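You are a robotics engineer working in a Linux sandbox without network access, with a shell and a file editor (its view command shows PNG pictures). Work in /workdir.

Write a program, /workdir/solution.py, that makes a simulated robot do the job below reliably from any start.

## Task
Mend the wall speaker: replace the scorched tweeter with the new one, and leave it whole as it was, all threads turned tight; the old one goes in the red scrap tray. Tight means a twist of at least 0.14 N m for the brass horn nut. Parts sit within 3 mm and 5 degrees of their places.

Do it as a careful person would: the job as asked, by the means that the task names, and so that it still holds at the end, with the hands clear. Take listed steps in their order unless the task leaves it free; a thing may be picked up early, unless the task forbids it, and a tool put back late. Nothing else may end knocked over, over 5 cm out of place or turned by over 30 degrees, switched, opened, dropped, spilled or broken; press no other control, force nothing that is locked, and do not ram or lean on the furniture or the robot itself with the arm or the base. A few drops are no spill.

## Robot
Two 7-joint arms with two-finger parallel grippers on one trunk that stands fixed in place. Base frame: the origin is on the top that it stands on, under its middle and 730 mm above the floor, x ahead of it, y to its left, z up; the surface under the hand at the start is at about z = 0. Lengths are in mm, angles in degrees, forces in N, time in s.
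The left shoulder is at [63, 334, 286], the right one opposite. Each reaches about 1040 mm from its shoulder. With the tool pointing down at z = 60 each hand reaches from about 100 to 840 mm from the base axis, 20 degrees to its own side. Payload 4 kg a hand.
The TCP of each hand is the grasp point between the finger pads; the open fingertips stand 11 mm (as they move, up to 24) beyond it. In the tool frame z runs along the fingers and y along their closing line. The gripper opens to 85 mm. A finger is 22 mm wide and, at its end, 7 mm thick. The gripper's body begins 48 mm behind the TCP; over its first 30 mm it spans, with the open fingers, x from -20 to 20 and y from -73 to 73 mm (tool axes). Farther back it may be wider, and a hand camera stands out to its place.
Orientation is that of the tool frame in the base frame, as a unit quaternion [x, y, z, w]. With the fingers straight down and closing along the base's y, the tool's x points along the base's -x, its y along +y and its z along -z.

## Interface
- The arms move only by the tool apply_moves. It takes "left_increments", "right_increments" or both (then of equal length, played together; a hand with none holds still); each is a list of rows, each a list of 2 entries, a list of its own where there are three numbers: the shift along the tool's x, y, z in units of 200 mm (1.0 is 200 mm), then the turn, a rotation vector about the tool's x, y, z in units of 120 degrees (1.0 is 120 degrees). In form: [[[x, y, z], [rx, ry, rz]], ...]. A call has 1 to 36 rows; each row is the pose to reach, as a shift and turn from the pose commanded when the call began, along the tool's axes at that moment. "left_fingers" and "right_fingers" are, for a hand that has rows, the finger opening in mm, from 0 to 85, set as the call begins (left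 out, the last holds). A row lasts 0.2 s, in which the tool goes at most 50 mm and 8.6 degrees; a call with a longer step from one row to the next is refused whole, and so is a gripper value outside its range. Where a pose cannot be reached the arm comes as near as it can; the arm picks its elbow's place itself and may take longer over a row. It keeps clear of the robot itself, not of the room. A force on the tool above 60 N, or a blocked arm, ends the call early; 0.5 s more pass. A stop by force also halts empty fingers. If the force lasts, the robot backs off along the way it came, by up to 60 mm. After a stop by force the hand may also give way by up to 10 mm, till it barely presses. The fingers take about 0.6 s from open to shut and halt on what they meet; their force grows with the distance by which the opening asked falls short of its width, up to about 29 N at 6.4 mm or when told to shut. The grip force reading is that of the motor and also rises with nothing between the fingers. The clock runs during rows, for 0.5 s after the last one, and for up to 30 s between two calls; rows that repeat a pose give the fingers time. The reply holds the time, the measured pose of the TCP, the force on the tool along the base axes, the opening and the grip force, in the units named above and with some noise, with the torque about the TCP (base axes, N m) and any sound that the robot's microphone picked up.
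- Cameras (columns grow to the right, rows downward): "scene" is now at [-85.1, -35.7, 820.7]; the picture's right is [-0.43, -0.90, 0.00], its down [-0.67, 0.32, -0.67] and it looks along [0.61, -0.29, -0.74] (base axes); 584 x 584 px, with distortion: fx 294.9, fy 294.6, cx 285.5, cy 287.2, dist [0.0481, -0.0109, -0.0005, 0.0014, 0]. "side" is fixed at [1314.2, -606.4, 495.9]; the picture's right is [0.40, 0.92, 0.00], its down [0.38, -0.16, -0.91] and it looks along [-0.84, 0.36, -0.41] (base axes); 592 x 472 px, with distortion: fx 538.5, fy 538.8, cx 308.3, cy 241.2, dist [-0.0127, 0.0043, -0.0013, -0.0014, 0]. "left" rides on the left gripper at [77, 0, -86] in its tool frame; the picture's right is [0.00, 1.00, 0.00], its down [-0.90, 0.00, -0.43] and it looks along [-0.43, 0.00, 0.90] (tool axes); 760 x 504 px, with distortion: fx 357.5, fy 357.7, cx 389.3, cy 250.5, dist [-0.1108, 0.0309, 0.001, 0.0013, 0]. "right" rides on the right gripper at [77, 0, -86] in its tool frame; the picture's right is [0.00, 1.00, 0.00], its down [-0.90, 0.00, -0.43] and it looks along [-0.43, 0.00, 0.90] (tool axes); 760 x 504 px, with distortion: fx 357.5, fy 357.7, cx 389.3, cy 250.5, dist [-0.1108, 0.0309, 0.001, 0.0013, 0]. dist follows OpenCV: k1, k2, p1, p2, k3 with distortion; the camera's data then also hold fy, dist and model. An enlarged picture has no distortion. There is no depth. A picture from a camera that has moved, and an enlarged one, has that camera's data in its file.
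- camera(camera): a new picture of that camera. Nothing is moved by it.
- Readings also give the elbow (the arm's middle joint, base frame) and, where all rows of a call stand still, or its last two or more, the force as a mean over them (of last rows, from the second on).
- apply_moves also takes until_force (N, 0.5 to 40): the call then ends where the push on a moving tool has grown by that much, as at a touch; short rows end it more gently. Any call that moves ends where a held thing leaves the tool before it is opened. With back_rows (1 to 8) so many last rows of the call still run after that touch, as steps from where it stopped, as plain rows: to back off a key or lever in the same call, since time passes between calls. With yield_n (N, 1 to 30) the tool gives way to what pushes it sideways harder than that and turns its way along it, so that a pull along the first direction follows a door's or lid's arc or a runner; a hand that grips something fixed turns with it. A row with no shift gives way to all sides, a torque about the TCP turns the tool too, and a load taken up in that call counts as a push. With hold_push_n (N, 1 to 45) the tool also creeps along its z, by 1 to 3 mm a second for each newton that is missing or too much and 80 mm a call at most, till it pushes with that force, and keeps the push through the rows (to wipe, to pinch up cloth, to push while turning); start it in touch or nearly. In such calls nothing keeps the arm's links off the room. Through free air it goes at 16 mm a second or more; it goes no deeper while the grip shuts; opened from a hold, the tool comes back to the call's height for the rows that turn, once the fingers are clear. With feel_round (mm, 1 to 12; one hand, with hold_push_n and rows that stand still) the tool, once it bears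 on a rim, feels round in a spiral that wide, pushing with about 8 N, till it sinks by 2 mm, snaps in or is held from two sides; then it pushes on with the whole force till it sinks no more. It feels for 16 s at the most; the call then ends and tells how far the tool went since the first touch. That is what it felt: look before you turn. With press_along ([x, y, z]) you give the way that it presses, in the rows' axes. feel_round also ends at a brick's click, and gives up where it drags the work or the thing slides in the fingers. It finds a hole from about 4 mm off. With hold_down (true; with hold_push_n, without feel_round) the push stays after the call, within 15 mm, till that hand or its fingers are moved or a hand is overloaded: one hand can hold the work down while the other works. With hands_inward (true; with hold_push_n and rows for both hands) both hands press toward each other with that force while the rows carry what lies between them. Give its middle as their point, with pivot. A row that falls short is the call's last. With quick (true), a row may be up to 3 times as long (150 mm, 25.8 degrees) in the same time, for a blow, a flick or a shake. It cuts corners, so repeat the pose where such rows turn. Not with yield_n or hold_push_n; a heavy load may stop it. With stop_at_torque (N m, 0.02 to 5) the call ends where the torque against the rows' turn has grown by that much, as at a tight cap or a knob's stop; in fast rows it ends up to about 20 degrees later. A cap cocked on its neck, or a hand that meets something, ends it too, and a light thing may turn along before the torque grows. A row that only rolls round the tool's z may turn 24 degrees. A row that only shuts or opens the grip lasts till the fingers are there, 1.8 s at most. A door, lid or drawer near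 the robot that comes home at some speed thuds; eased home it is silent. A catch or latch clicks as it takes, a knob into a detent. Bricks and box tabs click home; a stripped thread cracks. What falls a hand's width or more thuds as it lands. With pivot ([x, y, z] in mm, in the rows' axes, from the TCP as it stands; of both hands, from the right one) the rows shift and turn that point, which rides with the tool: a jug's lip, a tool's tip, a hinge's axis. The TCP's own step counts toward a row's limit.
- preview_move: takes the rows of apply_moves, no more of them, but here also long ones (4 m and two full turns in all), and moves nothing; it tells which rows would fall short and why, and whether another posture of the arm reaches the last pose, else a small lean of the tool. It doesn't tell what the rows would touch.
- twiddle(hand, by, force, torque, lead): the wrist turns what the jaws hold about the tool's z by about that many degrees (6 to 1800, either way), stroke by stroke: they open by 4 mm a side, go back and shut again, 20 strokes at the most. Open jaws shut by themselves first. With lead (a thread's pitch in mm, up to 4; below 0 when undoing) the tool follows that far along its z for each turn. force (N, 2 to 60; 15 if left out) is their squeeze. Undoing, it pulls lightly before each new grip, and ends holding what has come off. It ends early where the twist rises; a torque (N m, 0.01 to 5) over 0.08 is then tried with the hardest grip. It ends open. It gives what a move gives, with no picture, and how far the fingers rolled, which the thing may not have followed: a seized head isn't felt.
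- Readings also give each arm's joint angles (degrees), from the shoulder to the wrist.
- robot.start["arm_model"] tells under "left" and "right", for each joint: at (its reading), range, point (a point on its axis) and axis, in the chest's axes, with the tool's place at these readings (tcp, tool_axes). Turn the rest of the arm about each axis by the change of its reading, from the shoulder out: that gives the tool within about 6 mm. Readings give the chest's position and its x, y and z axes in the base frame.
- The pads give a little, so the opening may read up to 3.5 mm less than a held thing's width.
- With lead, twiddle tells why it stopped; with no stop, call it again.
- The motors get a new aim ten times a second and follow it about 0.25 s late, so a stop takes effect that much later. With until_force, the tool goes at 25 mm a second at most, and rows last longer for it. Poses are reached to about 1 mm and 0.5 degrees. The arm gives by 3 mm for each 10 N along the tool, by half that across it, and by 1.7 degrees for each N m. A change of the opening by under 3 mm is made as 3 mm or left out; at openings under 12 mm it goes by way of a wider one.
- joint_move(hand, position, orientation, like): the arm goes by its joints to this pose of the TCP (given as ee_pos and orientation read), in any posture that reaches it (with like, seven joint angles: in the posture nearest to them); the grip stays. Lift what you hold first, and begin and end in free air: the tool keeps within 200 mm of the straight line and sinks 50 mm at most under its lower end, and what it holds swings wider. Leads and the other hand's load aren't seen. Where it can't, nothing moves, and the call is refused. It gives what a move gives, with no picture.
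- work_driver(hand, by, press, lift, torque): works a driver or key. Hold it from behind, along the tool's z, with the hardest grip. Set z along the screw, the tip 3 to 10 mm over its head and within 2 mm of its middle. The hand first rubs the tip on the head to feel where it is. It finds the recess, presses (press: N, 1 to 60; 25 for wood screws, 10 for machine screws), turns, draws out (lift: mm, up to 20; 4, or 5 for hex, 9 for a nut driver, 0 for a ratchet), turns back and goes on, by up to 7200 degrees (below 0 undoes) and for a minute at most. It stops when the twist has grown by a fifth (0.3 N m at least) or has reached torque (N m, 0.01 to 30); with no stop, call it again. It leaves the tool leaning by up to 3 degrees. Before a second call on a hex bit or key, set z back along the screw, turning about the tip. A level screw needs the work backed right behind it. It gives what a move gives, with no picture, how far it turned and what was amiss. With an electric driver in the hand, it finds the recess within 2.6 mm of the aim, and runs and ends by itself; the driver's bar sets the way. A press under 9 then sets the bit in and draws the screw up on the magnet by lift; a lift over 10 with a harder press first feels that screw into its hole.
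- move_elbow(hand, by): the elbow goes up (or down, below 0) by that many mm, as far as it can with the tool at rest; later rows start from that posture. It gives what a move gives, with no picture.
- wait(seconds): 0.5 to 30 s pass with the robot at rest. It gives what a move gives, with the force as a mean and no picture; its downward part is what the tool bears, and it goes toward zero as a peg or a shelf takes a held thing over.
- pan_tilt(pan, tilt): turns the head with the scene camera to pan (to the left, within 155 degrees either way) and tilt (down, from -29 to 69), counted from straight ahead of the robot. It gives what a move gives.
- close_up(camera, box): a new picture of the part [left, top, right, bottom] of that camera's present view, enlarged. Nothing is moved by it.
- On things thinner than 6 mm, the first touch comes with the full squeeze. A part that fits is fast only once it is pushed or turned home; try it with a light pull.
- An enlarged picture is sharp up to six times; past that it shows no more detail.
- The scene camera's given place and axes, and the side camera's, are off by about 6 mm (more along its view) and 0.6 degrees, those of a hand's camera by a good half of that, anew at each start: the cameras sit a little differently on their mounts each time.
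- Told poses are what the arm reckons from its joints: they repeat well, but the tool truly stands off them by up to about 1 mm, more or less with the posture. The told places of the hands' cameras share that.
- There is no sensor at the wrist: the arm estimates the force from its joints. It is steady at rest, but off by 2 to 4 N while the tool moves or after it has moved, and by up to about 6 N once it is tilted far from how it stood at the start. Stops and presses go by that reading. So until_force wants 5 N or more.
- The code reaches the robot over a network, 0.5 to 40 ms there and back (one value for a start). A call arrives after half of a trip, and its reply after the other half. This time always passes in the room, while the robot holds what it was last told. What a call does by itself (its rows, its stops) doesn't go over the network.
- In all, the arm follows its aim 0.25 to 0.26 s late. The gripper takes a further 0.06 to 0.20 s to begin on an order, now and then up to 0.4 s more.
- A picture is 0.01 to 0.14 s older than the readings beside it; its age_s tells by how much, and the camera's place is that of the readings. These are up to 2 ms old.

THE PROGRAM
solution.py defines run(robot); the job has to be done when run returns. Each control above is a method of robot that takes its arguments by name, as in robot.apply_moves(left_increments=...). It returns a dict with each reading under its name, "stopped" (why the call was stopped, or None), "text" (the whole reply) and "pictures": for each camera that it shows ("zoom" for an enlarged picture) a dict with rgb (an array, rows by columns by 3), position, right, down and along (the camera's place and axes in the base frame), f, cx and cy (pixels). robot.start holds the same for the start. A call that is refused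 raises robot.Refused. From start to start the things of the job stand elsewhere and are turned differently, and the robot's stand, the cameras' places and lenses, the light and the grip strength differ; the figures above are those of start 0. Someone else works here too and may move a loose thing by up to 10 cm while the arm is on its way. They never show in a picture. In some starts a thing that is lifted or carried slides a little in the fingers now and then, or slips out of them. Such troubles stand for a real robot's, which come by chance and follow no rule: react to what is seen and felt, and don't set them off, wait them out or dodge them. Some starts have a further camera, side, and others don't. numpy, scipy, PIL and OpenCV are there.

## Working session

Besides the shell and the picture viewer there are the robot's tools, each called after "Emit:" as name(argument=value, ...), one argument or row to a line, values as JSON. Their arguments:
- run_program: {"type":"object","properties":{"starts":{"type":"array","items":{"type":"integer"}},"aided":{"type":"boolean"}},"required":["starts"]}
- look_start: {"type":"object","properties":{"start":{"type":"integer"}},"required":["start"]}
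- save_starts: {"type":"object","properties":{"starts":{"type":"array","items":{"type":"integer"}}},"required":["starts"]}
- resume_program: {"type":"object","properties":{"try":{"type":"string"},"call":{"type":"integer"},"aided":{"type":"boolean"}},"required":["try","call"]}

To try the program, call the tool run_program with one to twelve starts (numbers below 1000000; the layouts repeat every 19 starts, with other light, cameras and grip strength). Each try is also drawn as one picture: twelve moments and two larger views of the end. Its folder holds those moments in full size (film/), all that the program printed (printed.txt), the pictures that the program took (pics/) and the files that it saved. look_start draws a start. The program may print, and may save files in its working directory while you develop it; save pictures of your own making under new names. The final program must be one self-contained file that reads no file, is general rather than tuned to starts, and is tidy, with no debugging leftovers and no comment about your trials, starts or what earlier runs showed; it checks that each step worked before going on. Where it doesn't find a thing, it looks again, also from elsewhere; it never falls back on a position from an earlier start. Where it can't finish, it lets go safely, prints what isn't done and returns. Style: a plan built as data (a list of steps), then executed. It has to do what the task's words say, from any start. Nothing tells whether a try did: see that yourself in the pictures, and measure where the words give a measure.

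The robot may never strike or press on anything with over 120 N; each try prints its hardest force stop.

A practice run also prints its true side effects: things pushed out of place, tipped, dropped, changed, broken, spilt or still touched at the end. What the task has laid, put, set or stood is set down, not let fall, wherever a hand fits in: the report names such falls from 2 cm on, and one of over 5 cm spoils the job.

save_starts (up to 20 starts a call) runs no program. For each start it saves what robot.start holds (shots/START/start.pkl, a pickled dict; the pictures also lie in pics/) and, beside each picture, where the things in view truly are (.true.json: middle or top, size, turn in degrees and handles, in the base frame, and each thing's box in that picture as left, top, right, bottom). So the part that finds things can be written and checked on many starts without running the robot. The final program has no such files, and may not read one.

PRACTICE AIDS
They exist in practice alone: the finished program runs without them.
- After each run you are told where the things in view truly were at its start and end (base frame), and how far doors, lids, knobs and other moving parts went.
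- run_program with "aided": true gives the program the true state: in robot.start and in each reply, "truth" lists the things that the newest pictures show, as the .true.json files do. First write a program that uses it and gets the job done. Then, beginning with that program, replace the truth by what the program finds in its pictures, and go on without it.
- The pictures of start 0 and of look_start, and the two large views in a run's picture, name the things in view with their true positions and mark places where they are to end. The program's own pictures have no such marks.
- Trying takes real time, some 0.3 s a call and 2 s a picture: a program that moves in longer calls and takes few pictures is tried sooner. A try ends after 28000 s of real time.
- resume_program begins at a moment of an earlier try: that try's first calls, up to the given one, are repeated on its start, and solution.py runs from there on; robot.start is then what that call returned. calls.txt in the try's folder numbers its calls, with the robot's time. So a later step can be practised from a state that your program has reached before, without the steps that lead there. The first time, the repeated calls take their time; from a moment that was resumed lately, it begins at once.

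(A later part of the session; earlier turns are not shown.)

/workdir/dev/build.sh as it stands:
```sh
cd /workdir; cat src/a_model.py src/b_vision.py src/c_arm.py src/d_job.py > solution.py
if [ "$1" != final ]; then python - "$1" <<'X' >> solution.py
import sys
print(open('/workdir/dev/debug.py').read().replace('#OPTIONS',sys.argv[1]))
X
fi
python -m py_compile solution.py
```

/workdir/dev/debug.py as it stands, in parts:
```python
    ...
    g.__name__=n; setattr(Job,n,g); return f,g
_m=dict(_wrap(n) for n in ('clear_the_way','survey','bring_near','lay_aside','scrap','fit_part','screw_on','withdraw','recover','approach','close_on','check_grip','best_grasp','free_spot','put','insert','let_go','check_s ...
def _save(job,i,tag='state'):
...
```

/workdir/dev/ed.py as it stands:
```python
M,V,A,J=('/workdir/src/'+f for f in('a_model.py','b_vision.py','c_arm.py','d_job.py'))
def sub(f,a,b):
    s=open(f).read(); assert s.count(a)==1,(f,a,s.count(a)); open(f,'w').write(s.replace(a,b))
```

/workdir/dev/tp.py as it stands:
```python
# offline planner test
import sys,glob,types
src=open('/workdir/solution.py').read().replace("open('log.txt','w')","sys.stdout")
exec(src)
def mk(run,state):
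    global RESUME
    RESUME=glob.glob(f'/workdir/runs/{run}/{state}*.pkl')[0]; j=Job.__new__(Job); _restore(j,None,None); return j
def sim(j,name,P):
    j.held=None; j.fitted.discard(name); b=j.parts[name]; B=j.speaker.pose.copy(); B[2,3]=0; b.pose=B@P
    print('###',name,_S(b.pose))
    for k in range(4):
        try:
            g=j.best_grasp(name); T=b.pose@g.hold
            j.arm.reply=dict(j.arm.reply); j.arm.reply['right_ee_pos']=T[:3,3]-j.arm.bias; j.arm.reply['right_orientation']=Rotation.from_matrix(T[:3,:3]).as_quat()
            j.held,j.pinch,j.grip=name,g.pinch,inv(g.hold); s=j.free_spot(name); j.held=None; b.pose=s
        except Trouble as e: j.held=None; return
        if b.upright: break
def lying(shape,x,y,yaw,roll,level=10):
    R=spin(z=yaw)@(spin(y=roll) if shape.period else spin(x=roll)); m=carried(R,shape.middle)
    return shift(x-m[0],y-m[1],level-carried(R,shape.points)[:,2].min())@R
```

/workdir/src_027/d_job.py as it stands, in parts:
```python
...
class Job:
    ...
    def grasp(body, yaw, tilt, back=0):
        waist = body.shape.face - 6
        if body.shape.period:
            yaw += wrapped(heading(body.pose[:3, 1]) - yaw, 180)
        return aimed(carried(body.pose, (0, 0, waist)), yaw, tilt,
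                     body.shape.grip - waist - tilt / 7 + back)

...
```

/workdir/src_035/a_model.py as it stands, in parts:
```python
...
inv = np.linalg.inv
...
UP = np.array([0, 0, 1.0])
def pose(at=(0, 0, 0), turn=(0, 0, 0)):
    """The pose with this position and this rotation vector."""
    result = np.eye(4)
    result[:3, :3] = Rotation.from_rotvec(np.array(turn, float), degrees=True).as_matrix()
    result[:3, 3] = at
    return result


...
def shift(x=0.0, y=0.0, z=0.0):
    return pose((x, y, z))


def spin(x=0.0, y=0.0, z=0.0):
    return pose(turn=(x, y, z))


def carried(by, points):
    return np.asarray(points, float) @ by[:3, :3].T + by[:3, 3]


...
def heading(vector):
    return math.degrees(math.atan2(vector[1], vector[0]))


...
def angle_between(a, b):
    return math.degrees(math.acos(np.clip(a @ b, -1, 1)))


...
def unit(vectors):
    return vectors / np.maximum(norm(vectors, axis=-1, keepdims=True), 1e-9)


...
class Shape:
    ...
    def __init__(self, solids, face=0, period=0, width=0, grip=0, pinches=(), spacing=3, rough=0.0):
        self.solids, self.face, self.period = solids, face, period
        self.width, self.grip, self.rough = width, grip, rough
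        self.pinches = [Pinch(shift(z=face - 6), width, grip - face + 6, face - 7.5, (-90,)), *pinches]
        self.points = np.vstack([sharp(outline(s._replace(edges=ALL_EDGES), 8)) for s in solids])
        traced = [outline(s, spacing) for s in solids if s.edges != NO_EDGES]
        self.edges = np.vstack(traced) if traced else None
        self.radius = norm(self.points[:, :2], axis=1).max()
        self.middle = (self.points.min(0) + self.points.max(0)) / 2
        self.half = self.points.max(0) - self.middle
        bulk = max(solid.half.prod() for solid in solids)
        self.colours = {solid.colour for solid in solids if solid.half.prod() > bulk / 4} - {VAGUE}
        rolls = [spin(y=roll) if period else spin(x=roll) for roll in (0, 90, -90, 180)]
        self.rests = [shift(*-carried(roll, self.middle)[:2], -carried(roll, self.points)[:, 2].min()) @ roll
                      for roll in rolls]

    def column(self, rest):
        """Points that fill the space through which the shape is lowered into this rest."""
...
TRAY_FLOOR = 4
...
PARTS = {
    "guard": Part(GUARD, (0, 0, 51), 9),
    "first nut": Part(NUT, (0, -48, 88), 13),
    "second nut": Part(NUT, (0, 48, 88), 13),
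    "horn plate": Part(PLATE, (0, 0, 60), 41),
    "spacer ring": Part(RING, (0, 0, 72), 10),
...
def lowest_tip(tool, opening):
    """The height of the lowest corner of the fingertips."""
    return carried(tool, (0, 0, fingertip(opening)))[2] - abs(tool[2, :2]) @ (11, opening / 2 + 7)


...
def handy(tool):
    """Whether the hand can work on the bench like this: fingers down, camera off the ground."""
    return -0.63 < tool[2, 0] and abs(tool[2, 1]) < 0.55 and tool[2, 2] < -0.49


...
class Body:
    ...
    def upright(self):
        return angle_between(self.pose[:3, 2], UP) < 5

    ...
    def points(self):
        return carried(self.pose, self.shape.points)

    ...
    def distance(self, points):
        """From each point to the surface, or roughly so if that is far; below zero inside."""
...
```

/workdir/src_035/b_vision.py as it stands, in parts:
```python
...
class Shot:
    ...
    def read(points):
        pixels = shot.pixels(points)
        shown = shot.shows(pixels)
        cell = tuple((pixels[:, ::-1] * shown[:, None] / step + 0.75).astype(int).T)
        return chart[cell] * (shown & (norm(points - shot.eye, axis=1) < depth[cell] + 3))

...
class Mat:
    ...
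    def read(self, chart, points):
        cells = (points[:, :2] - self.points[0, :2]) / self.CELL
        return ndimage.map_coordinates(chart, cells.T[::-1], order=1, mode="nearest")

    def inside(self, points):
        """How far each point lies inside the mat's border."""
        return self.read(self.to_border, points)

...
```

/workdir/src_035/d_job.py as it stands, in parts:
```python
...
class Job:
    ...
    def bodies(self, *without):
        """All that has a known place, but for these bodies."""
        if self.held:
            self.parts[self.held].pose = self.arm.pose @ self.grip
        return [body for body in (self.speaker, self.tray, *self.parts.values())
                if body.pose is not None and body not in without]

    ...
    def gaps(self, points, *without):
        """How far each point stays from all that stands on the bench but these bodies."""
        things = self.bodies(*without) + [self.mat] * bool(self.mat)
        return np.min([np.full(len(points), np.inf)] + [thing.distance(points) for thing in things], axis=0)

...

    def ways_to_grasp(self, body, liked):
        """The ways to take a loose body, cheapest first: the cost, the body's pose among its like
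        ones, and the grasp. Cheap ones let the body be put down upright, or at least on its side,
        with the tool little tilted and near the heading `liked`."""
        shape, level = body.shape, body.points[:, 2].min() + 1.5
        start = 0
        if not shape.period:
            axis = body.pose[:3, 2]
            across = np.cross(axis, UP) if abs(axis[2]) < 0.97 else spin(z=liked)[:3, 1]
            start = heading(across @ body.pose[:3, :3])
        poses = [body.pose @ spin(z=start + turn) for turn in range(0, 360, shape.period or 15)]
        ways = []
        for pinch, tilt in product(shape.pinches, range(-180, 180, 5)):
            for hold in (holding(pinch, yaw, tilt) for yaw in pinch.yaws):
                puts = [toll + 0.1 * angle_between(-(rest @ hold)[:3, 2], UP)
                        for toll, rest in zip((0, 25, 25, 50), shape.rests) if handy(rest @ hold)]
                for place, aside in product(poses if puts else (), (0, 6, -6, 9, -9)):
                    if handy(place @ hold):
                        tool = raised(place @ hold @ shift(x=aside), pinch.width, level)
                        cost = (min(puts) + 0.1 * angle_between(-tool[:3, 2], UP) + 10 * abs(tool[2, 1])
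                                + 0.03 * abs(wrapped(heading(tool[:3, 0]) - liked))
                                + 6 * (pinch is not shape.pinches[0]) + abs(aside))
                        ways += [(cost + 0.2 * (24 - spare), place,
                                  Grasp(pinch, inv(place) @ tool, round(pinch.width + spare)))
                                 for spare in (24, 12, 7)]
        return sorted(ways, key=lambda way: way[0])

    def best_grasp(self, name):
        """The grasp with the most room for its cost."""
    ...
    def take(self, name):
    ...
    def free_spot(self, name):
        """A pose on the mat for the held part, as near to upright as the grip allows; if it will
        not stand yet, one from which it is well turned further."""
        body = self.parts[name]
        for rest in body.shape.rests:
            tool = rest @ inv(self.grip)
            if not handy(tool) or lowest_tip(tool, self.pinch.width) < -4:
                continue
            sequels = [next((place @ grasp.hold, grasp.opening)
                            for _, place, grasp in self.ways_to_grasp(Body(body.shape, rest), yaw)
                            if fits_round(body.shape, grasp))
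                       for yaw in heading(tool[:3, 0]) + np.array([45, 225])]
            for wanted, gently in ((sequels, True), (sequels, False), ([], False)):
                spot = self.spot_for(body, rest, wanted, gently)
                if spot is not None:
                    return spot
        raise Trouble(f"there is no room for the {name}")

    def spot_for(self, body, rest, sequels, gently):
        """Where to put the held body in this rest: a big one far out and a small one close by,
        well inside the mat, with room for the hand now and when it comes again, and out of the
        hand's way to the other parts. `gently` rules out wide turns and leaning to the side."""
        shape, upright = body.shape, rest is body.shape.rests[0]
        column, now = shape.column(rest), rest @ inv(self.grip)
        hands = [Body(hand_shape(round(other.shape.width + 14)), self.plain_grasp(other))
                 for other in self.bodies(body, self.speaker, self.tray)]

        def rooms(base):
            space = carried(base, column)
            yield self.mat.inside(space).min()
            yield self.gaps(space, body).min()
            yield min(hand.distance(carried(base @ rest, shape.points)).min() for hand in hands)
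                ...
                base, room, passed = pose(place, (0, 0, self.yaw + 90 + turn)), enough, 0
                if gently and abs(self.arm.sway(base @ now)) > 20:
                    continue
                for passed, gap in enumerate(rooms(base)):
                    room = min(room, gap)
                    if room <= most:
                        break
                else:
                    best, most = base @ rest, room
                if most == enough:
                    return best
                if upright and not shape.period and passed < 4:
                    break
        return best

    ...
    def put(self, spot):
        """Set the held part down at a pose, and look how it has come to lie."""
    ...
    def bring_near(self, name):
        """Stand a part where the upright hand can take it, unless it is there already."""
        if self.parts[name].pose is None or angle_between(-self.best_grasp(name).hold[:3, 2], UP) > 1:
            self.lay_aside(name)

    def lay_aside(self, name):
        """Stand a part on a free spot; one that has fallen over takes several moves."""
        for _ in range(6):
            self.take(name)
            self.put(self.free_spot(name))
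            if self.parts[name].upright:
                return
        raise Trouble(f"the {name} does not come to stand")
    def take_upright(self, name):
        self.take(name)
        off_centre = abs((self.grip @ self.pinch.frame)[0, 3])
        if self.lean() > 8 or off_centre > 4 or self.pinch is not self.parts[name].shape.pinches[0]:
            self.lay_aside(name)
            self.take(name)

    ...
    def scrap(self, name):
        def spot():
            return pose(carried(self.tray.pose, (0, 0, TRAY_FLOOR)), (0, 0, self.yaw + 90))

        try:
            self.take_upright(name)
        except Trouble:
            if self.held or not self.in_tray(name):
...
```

```bash
cd /workdir; cat > /tmp/e.py <<'X'
exec(open('dev/ed.py').read())
sub(M,'''        rolls = [spin(y=roll) if period else spin(x=roll) for roll in (0, 90, -90, 180)]
        self.rests = [shift(*-carried(roll, self.middle)[:2], -carried(roll, self.points)[:, 2].min()) @ roll
                      for roll in rolls]
''','''        self.rests = [self.grounded(spin(y=roll) if period else spin(x=roll)) for roll in (0, 90, -90, 180)]

    def grounded(self, place):
        """A pose shifted so that the shape touches the ground, with its middle over the origin."""
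        return shift(*-carried(place, self.middle)[:2], -carried(place, self.points)[:, 2].min()) @ place
''')
sub(J,'''        """A pose on the mat for the held part, as near to upright as the grip allows; if it will
        not stand yet, one from which it is well turned further."""
        body = self.parts[name]
        for rest in body.shape.rests:
            tool = rest @ inv(self.grip)
            if not handy(tool) or lowest_tip(tool, self.pinch.width) < -4:
                continue
''','''        """A pose on the mat for the held part, as near to upright as the grip allows; if it will
        not stand yet, one from which it is well turned further. Where the hand has no room to
        tilt all the way, the part is set on its edge a little short of its rest."""
        body = self.parts[name]
        for rest, short in product(body.shape.rests, (0, 12)):
            poised = body.shape.grounded(rest @ inv(self.grip) @ spin(y=-short) @ self.grip)
            tool = poised @ inv(self.grip)
            if not handy(tool) or lowest_tip(tool, self.pinch.width) < -4 or short and tool[2, 0] < 0.4:
                continue
''')
sub(J,"spot = self.spot_for(body, rest, wanted, gently)","spot = self.spot_for(body, rest, poised, wanted, gently)")
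sub(J,"def spot_for(self, body, rest, sequels, gently):","def spot_for(self, body, rest, poised, sequels, gently):")
sub(J,"column, now = shape.column(rest), rest @ inv(self.grip)","column, now = shape.column(rest), poised @ inv(self.grip)")
sub(J,"best, most = base @ rest, room","best, most = base @ poised, room")
sub(J,'''    def ways_to_grasp(self, body, liked):
        """The ways to take a loose body, cheapest first: the cost, the body's pose among its like
        ones, and the grasp. Cheap ones let the body be put down upright, or at least on its side,
        with the tool little tilted and near the heading `liked`."""
        shape, level = body.shape, body.points[:, 2].min() + 1.5
''','''    def ways_to_grasp(self, body, liked):
        """The ways to take a loose body, cheapest first: the cost, the body's pose among its like
        ones, and the grasp. Cheap ones let the body be put down upright, or at least on its side
        (scrap any way up), with the tool little tilted and near the heading `liked`."""
        shape, level = body.shape, body.points[:, 2].min() + 1.5
        tolls = (0, 0, 0, 0) if shape is PARTS["old tweeter"].shape else (0, 25, 25, 50)
''')
sub(J,'''                puts = [toll + 0.1 * angle_between(-(rest @ hold)[:3, 2], UP)
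                        for toll, rest in zip((0, 25, 25, 50), shape.rests) if handy(rest @ hold)]
''','''                puts = [toll + 0.12 * angle_between(-(rest @ hold)[:3, 2], UP)
                        for toll, rest in zip(tolls, shape.rests) if handy(rest @ hold)]
''')
sub(J,'''            self.lay_aside(name)

    def lay_aside(self, name):
        """Stand a part on a free spot; one that has fallen over takes several moves."""
        for _ in range(6):
            self.take(name)
            self.put(self.free_spot(name))
            if self.parts[name].upright:
''','''            self.stand_up(name)

    def lay_aside(self, name):
        self.take(name)
        self.put(self.free_spot(name))

    def stand_up(self, name):
        """Stand a part on a free spot; one that has fallen over takes several moves."""
        for _ in range(5):
            self.lay_aside(name)
            if self.parts[name].upright:
''')
sub(J,'''            self.lay_aside(name)
            self.take(name)
''','''            self.stand_up(name)
            self.take(name)
''')
sub(J,'''        def spot():
            return pose(carried(self.tray.pose, (0, 0, TRAY_FLOOR)), (0, 0, self.yaw + 90))

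        try:
            self.take_upright(name)
''','''        """Lay a part in the middle of the tray, whichever way up keeps the hand most upright."""
        def spot():
            rest = min(self.parts[name].shape.rests, key=lambda rest: (rest @ inv(self.grip))[2, 2])
            turn = self.yaw - heading((rest @ inv(self.grip))[:3, 0])
            return pose(carried(self.tray.pose, (0, 0, TRAY_FLOOR)), (0, 0, turn)) @ rest

        try:
            self.take(name)
''')
X
python /tmp/e.py && sed -i "s/'lay_aside','scrap'/'lay_aside','stand_up','scrap'/" dev/debug.py && sh dev/build.sh && cat > dev/mc.py <<'X'
# Monte Carlo of the planner: mc.py run state name n seed
import sys,io,contextlib,time
A=sys.argv[1:]
exec(open('/workdir/dev/tp.py').read())
_w=lambda *a:None
from multiprocessing import Pool
def one(k):
    rng=np.random.default_rng(k); j=mk(A[0],A[1]); name=A[2].replace('_',' '); b=j.parts[name]; sh=b.shape; j.held=None; j.fitted.discard(name)
    B=j.speaker.pose.copy(); B[2,3]=0; t0=time.time()
    while True:
        x,y=rng.uniform(*eval(A[5]) if len(A)>5 else (-100,330)),rng.uniform(-170,120); yaw=rng.uniform(-180,180); roll=rng.choice([90,90,180,67 if sh.width==52 else 90])
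        b.pose=B@lying(sh,x,y,yaw,roll)
        if j.gaps(b.points,b).min()>0 and j.mat.inside(b.points).min()>0 and all(b.distance(o.points).min()>0 for o in j.bodies(b)): break
    out='%d (%.0f,%.0f,%.0f,%d) gap %.0f:'%(k,x,y,yaw,roll,j.gaps(b.points,b).min())
    for n in range(5):
        try:
            g=j.best_grasp(name); T=b.pose@g.hold
            j.arm.reply=dict(j.arm.reply); j.arm.reply['right_ee_pos']=T[:3,3]-j.arm.bias; j.arm.reply['right_orientation']=Rotation.from_matrix(T[:3,:3]).as_quat()
            j.held,j.pinch,j.grip=name,g.pinch,inv(g.hold); s=j.free_spot(name); j.held=None
            r=max(range(4),key=lambda i:sh.rests[i][2,:3]@s[2,:3]); R=sh.rests[r]; 
            ax=np.cross(s[:3,:3]@R[2,:3],UP); b.pose=shift(*carried(s,sh.middle)[:2],10)@sh.grounded(pose(turn=unit(ax)*angle_between(s[:3,:3]@R[2,:3],UP))@s)
            U=s@g.hold; out+=' %.0f>%.0f(r%d)'%(np.degrees(np.arcsin(T[2,0])),np.degrees(np.arcsin(U[2,0])),r)
        except Trouble as e: return out+' FAIL '+str(e)
        if b.upright: return out+' ok %ds'%(time.time()-t0)
    return out+' FAIL loop'
with Pool(2) as p:
    for r in p.imap(one,range(int(A[4]),int(A[4])+int(A[3]))): print(r,flush=True)
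X
ls runs/035_start122/state_09* runs/035_start122/state_12*; OMP_NUM_THREADS=1 timeout 550 python dev/mc.py 035_start122 state_09 new_tweeter 20 0
```

```text
runs/035_start122/state_09_c206.pkl
runs/035_start122/state_12_c273.pkl
0 (94,61,-97,67) gap 4: -7>60(r0) ok 6s
1 (120,106,-128,67) gap 3: 36>15(r1) -30>60(r0) ok 9s
2 (68,-116,-55,180) gap 7: -30>48(r1) -0>0(r2) -30>60(r0) ok 8s
3 (319,-83,-67,90) gap 15: FAIL the hand cannot get at the new tweeter
4 (105,-45,104,67) gap 2: 37>-30(r0) ok 1s
5 (-81,-156,180,90) gap 48: 10>10(r2) -30>60(r0) ok 6s
6 (-47,-116,-1,67) gap 6: -12>50(r0) ok 1s
7 (-95,-114,69,90) gap 4: FAIL the hand cannot get at the new tweeter
8 (60,-139,-8,67) gap 27: -11>55(r0) ok 4s
9 (274,-87,37,180) gap 23: -35>55(r1) 0>0(r2) -30>60(r0) ok 8s
10 (311,-110,118,180) gap 29: FAIL the hand cannot get at the new tweeter
11 (273,-133,-12,180) gap 9: -35>55(r1) 0>-0(r2) -30>60(r0) ok 7s
12 (133,-139,-87,90) gap 17: -29>60(r0) ok 4s
13 (252,-51,6,67) gap 2: FAIL the hand cannot get at the new tweeter
14 (257,-65,73,90) gap 8: 5>5(r1) -30>60(r0) ok 7s
15 (146,-128,79,90) gap 5: 14>15(r1) -30>60(r0) ok 5s
16 (312,116,59,90) gap 2: 45>-35(r0) ok 3s
17 (263,-123,21,67) gap 14: FAIL the hand cannot get at the new tweeter
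18 (-90,-131,91,90) gap 20: -30>55(r0) ok 5s
19 (81,99,-81,67) gap 8: 10>-15(r1) -35>55(r0) ok 8s
```

```bash
cd /workdir && wc -l src/*.py && cat src/a_model.py
```

```text
  366 src/a_model.py
  363 src/b_vision.py
  158 src/c_arm.py
  759 src/d_job.py
 1646 total
"""Replace the scorched tweeter of a wall speaker.

Every thing of the job is modelled as a few coloured blocks and drums. The models serve to find
the things in the pictures of the hand camera, to measure how a part sits in the fingers and to
keep the hand clear of its surroundings. Lengths are in mm, angles in degrees; a pose is a
4 x 4 matrix in the base frame.
"""
import math
from collections import namedtuple
from contextlib import suppress
from functools import lru_cache
from itertools import chain, product

import cv2
import numpy as np
from scipy import ndimage
from scipy.optimize import least_squares
from scipy.spatial.transform import Rotation


class Trouble(Exception):
    """A step went wrong, and may be tried again."""


# ---------------------------------------------------------------------------------------- poses

inv = np.linalg.inv
norm = np.linalg.norm
UP = np.array([0, 0, 1.0])


def pose(at=(0, 0, 0), turn=(0, 0, 0)):
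    """The pose with this position and this rotation vector."""
    result = np.eye(4)
    result[:3, :3] = Rotation.from_rotvec(np.array(turn, float), degrees=True).as_matrix()
    result[:3, 3] = at
    return result


def frame(at, axes):
    result = pose(at)
    result[:3, :3] = Rotation.from_matrix(axes).as_matrix()
    return result


def shift(x=0.0, y=0.0, z=0.0):
    return pose((x, y, z))


def spin(x=0.0, y=0.0, z=0.0):
    return pose(turn=(x, y, z))


def carried(by, points):
    return np.asarray(points, float) @ by[:3, :3].T + by[:3, 3]


def turn_of(matrix):
    return Rotation.from_matrix(matrix[:3, :3]).as_rotvec(degrees=True)


def heading(vector):
    return math.degrees(math.atan2(vector[1], vector[0]))


def wrapped(angle, period=360):
    return (angle + period / 2) % period - period / 2


def angle_between(a, b):
    return math.degrees(math.acos(np.clip(a @ b, -1, 1)))


def between(start, goal, share):
    """The pose that lies this share of the way from start to goal."""
    step = inv(start) @ goal
    return start @ pose(share * step[:3, 3], share * turn_of(step))


def aimed(point, yaw, tilt=0, back=0):
    """The tool pointing down at a point from `back` away, with its x along the heading `yaw`
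    and its fingers tilted that way by `tilt`."""
    return shift(*point) @ spin(z=yaw) @ spin(x=180) @ spin(y=tilt) @ shift(z=-back)


def unit(vectors):
    return vectors / np.maximum(norm(vectors, axis=-1, keepdims=True), 1e-9)


# --------------------------------------------------------------------------------------- shapes

MAT_LEVEL = 10.0
GREEN, WHITE, SILVER, GREY = (82, 104, 95), (200, 200, 200), (230, 235, 245), (100, 102, 108)
DARK, RED, BROWN, WOOD = (46, 46, 50), (170, 48, 46), (100, 58, 30), (195, 162, 120)
BRASS, YELLOW, CREAM = (180, 140, 42), (188, 162, 74), (215, 215, 205)
PALETTE = (GREEN, WHITE, SILVER, GREY, DARK, RED, BROWN, WOOD, BRASS, YELLOW, CREAM)
VAGUE = (np.nan,) * 3
NO_EDGES, TOP_EDGES, ALL_EDGES = range(3)
WALL_LINES = 36

Solid = namedtuple("Solid", "colour middle half round bore edges")


def block(colour, x, y, z, edges=ALL_EDGES):
    """A box; a single number for x or y means that far to either side."""
    spans = np.array([(-s, s) if np.isscalar(s) else sorted(s) for s in (x, y, z)], float)
    return Solid(colour, spans.mean(1), np.ptp(spans, axis=1) / 2, False, 0, edges)


def drum(colour, radius, z, at=(0, 0), bore=0, edges=ALL_EDGES):
    half = np.array([radius, radius, (z[1] - z[0]) / 2])
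    return Solid(colour, np.array([*at, np.mean(z)]), half, True, bore, edges)


def outline(solid, spacing):
    """Points along the edges of a solid, each followed by the direction of its edge and by the
    normal of the curved wall, for those that are an edge only when seen at a graze."""
    def along(axis):
        count = math.ceil(2 * solid.half[axis] / spacing)
        return (2 * np.arange(count) + 1) / count - 1

    def around(count):
        return [(math.cos(t), math.sin(t)) for t in np.linspace(0, 2 * np.pi, count, False)]

    rows = []
    levels = (1, -1) if solid.edges != TOP_EDGES else (1,)
    if solid.round:
        for radius in filter(None, (solid.half[0], solid.bore)):
            rows += [(radius * c, radius * s, k * solid.half[2], -s, c, 0, 0, 0, 0)
                     for c, s in around(max(14, int(6.3 * radius / spacing))) for k in levels]
        if solid.edges == ALL_EDGES:
            rows += [(*solid.half * (c, s, t), 0, 0, 1, c, s, 0)
                     for c, s in around(WALL_LINES) for t in along(2)]
    else:
        for axis in (0, 1, 2)[:1 + len(levels)]:
            for t, signs in product(along(axis), product((1.0, -1.0), repeat=2)):
                point = np.insert(signs, axis, t)
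                if axis == 2 or point[2] in levels:
                    rows.append((*point * solid.half, *np.eye(3)[axis], 0, 0, 0))
    return np.array(rows) + np.pad(solid.middle, (0, 6))


def sharp(edges):
    return edges[~edges[:, 6:].any(1), :3]


# A place to hold a part by: its frame, the width between the pads, how far the TCP stays back
# from it, how far below it the fingertips may go and the headings that the tool may have.
Pinch = namedtuple("Pinch", "frame width back limit yaws")


class Shape:
    """Solids about an origin under their middle. `face` is the height of what shows from above,
    `period` the turn after which the shape looks the same (0 if it is round), `width` its size
    between the fingers and `grip` the height of the TCP in the usual pinch; `pinches` are further
    ones. The true edges may be off those of the model by `rough`. `rests` are the poses in which
    it can lie: upright, on either side and upside down."""

    def __init__(self, solids, face=0, period=0, width=0, grip=0, pinches=(), spacing=3, rough=0.0):
        self.solids, self.face, self.period = solids, face, period
        self.width, self.grip, self.rough = width, grip, rough
        self.pinches = [Pinch(shift(z=face - 6), width, grip - face + 6, face - 7.5, (-90,)), *pinches]
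        self.points = np.vstack([sharp(outline(s._replace(edges=ALL_EDGES), 8)) for s in solids])
        traced = [outline(s, spacing) for s in solids if s.edges != NO_EDGES]
        self.edges = np.vstack(traced) if traced else None
        self.radius = norm(self.points[:, :2], axis=1).max()
        self.middle = (self.points.min(0) + self.points.max(0)) / 2
        self.half = self.points.max(0) - self.middle
        bulk = max(solid.half.prod() for solid in solids)
        self.colours = {solid.colour for solid in solids if solid.half.prod() > bulk / 4} - {VAGUE}
        self.rests = [self.grounded(spin(y=roll) if period else spin(x=roll)) for roll in (0, 90, -90, 180)]

    def grounded(self, place):
        """A pose shifted so that the shape touches the ground, with its middle over the origin."""
        return shift(*-carried(place, self.middle)[:2], -carried(place, self.points)[:, 2].min()) @ place

    def column(self, rest):
        """Points that fill the space through which the shape is lowered into this rest."""
        plan = carried(rest, self.points)[:, :2]
        radius = norm(plan, axis=1).max()
        spans = [np.linspace(-side, side, 2 + int(side / 7)) for side in abs(plan).max(0)]
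        points = np.stack(np.meshgrid(*spans, np.arange(0, 91, 15)), axis=-1).reshape(-1, 3)
        points[:, :2] *= radius / np.maximum(norm(points[:, :2], axis=1), radius)[:, None]
        return points


def tweeter(flange, dome):
    return Shape([drum(GREY, 19.5, (0, 16)), drum(flange, 25.8, (16, 28)),
                  drum(DARK, 14.7, (28, 33)), drum(dome, 12, (33, 34.5), edges=TOP_EDGES),
                  drum(dome, 6, (34.5, 38), edges=NO_EDGES)],
                 face=28, width=52, grip=38, spacing=2)


SIDES = (-1, 1)
WOOFER = (-120, 0)
SPEAKER = Shape(
    [block(VAGUE, (-193, 57), 85, (0, 48), NO_EDGES), block(WHITE, (-193, 57), 85, (48, 60), TOP_EDGES),
     drum(DARK, 61.15, (60, 62.3), WOOFER, 56, TOP_EDGES), drum(DARK, 57, (59, 60), WOOFER, 0, NO_EDGES),
     drum(YELLOW, 45, (59, 59.5), WOOFER, 0, TOP_EDGES), drum(DARK, 14, (59, 60), WOOFER, 0, NO_EDGES)]
    + [drum(DARK, 3.7, (59, 60), (18 * i, 70.3 * j), 0, TOP_EDGES) for i in SIDES for j in SIDES]
    + [drum(VAGUE, 3, (60, 101), (0, 48 * j), 0, NO_EDGES) for j in SIDES],
    face=60, period=360, spacing=6)
TRAY_FLOOR = 4
TRAY = Shape(
    [block(RED, 57, 47, (3, TRAY_FLOOR), NO_EDGES)]
    + [block(RED, (56 * i, 59.5 * i), 43, (3, 31), TOP_EDGES) for i in SIDES]
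    + [block(RED, 53, (46 * j, 49.5 * j), (3, 31), TOP_EDGES) for j in SIDES],
    face=25, period=180, spacing=5, rough=1)
GUARD = Shape(
    [block(DARK, 26.5, 75.7, (66.8, 72.8)), block(GREY, 21.4, 68, (72.7, 74.3), NO_EDGES),
     block(GREY, 16, 68, (72.7, 74.3), TOP_EDGES)]
    + [block(DARK, 24, (65.5 * j, 74.5 * j), (9, 66.8)) for j in SIDES]
    + [drum(DARK, 3, (0, 9), (18 * i, 70.3 * j), 0, NO_EDGES) for i in SIDES for j in SIDES],
    face=73, period=180, width=54, grip=75, rough=0.25,
    pinches=[Pinch(shift(0, 70, 25), 9, 17, 23, (0, 180))])
PLATE = Shape(
    [block(DARK, 27, 58.8, (23, 28)), drum(DARK, 25.6, (28, 39)), drum(VAGUE, 14, (22.9, 39), edges=NO_EDGES)]
    + [block(DARK, 27, (37 * j, 58.8 * j), (0, 23), NO_EDGES) for j in SIDES]
    + [block(DARK, (26 * i, 27 * i), (37 * j, 58.8 * j), (0, 23)) for i in SIDES for j in SIDES],
    face=28, period=180, width=54, grip=38, spacing=2, rough=0.1,
    pinches=[Pinch(shift(z=34), 51, 15.5, 4.5, (0, 45, -45, -90)), Pinch(shift(0, 48, 8), 22, 16, 7, (0, 180))])
NUT = Shape(
    [drum(BRASS, 6.85, (0, 11.5)), drum(BRASS, 10.7, (11.5, 23)), drum(DARK, 3.2, (0, 23.4))],
    face=23, width=21.5, grip=36, spacing=1.2, rough=0.2,
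    pinches=[Pinch(shift(z=11.5) @ spin(x=90), 23, 16, 9, (0, 180))])
RING = Shape([drum(RED, 25.8, (0, 11), bore=16)], face=11, width=52, grip=21, spacing=2)

# `seat` is where a part's origin lies in the speaker's frame once it is fitted, `entry` how far
# above that it first meets its hole or stud.
Part = namedtuple("Part", "shape seat entry")
PARTS = {
    "guard": Part(GUARD, (0, 0, 51), 9),
    "first nut": Part(NUT, (0, -48, 88), 13),
    "second nut": Part(NUT, (0, 48, 88), 13),
    "horn plate": Part(PLATE, (0, 0, 60), 41),
    "spacer ring": Part(RING, (0, 0, 72), 10),
    "old tweeter": Part(tweeter(BROWN, DARK), (0, 0, 44), 16),
    "new tweeter": Part(tweeter(SILVER, CREAM), (0, 0, 44), 16),
}


def fingertip(opening):
    """How far the fingertips stand beyond the TCP."""
    return 24 - 13 * (opening / 85) ** 2


def lowest_tip(tool, opening):
    """The height of the lowest corner of the fingertips."""
    return carried(tool, (0, 0, fingertip(opening)))[2] - abs(tool[2, :2]) @ (11, opening / 2 + 7)


def raised(tool, opening, level):
    """The tool's pose, raised till the fingertips clear this level."""
    return shift(z=max(0, level - lowest_tip(tool, opening))) @ tool


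def holding(pinch, yaw, tilt):
    """The tool's pose in the frame of the part that it pinches; tilted, it goes a little deeper."""
    back = min(pinch.back, max(pinch.back - abs(tilt) / 7, fingertip(pinch.width) - 7))
    return pinch.frame @ raised(aimed((0, 0, 0), yaw, tilt, back), pinch.width, -pinch.limit)


def handy(tool):
    """Whether the hand can work on the bench like this: fingers down, camera off the ground."""
    return -0.63 < tool[2, 0] and abs(tool[2, 1]) < 0.55 and tool[2, 2] < -0.49


@lru_cache(maxsize=None)
def hand_shape(opening):
    """The gripper, its camera and the wrist in the tool frame."""
    gap, tip = opening / 2, fingertip(opening)
    boxes = [(38, 45, (-330, -88)), (20, 45, (-90, -60)), ((-56, -30), 20, (-130, -78)),
             ((38, 102), 20, (-130, -72)), ((35, 82), 50, (-170, -130))]
    for j in SIDES:
        boxes += [(11, (j * gap, j * (gap + 7)), (tip - 40, tip)),
                  (11, (j * gap, j * (gap + 14)), (tip - 40, tip - 10)),
                  (15, (j * gap, j * (gap + 30)), (-48, tip - 36)),
                  (20, (j * (gap + 8), j * (62 + gap / 4)), (-78, -40))]
    return Shape([block(VAGUE, *box, NO_EDGES) for box in boxes])


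class Body:
    """A shape at a pose. Where that is not known, `last` tells where it was."""

    def __init__(self, shape, place=None):
        self.shape, self.pose, self.last = shape, place, None

    def lose(self):
        if self.pose is not None:
            self.last, self.pose = self.middle, None

    @property
    def upright(self):
        return angle_between(self.pose[:3, 2], UP) < 5

    @property
    def points(self):
        return carried(self.pose, self.shape.points)

    @property
    def middle(self):
        return carried(self.pose, self.shape.middle)

    def is_at(self, place, distance, angle):
        """Whether the body lies within this distance and this angle of a pose."""
        error = inv(place) @ self.pose
        return (norm(carried(error, self.shape.middle) - self.shape.middle) < distance
                and angle_between(error[:3, 2], UP) < angle
                and (not self.shape.period or abs(wrapped(heading(error[:3, 0]), self.shape.period)) < angle))

    def distance(self, points):
        """From each point to the surface, or roughly so if that is far; below zero inside."""
        local = carried(inv(self.pose), points)
        nearest = norm(np.maximum(abs(local - self.shape.middle) - self.shape.half, 0), axis=1)
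        close = nearest < 30
        if close.any():
            nearest[close] = np.min([gap_to(solid, local[close]) for solid in self.shape.solids], axis=0)
        return nearest


def gap_to(solid, points):
    beyond = abs(points - solid.middle) - solid.half
    if solid.round:
        beyond = np.column_stack([norm((points - solid.middle)[:, :2], axis=1) - solid.half[0], beyond[:, 2]])
    return norm(np.maximum(beyond, 0), axis=1) + np.minimum(beyond.max(1), 0)


def through_circle(start, rays, radius):
    """Where rays enter and leave an upright cylinder about the origin."""
    a = (rays[:, :2] ** 2).sum(1)
    b = rays[:, :2] @ start[:2]
    square = b * b - a * (start[:2] @ start[:2] - radius ** 2)
    root = np.sqrt(np.maximum(square, 0))
    return np.where(square > 0, (-b - root) / a, np.inf), (-b + root) / a


def cast(eye, targets, bodies):
    """How far the rays from the eye through the targets go, the colour that they meet and how
    well it is lit. Of two solids with much the same surface the later one shows."""
    depth, light = np.full(len(targets), np.inf), np.ones(len(targets))
    colour = np.tile(np.array(GREEN, float), (len(targets), 1))
    for body in bodies:
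        rays = unit(targets - eye) @ body.pose[:3, :3] + 1e-9
        for solid in body.shape.solids:
            start = carried(inv(body.pose), eye) - solid.middle
            near = (-np.sign(rays) * solid.half - start) / rays
            far = (np.sign(rays) * solid.half - start) / rays
            enter, leave = near.max(1), far.min(1)
            normal = -np.sign(rays) * (near == enter[:, None])
            if solid.round:
                wall, out = through_circle(start, rays, solid.half[0])
                enter, leave = np.maximum(wall, near[:, 2]), np.minimum(out, far[:, 2])
                outward = np.ones(len(rays))
                if solid.bore:
                    into, across = through_circle(start, rays, solid.bore)
                    hollow = (into <= enter) & (enter <= across)
                    enter, outward = np.where(hollow, across, enter), np.where(hollow, -1, 1)
                radial = unit((start + np.minimum(enter, 1e6)[:, None] * rays) * (1, 1, 0))
                normal = np.where((enter > near[:, 2])[:, None], radial * outward[:, None],
                                  -np.sign(rays) * (0, 0, 1))
            hit = (0 < enter) & (enter < leave) & (enter < depth + 0.9)
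            depth[hit], colour[hit] = enter[hit], solid.colour
            light[hit] = 0.6 + 0.4 * np.maximum(normal[hit] @ body.pose[2, :3], 0)
    return depth, colour, light
```

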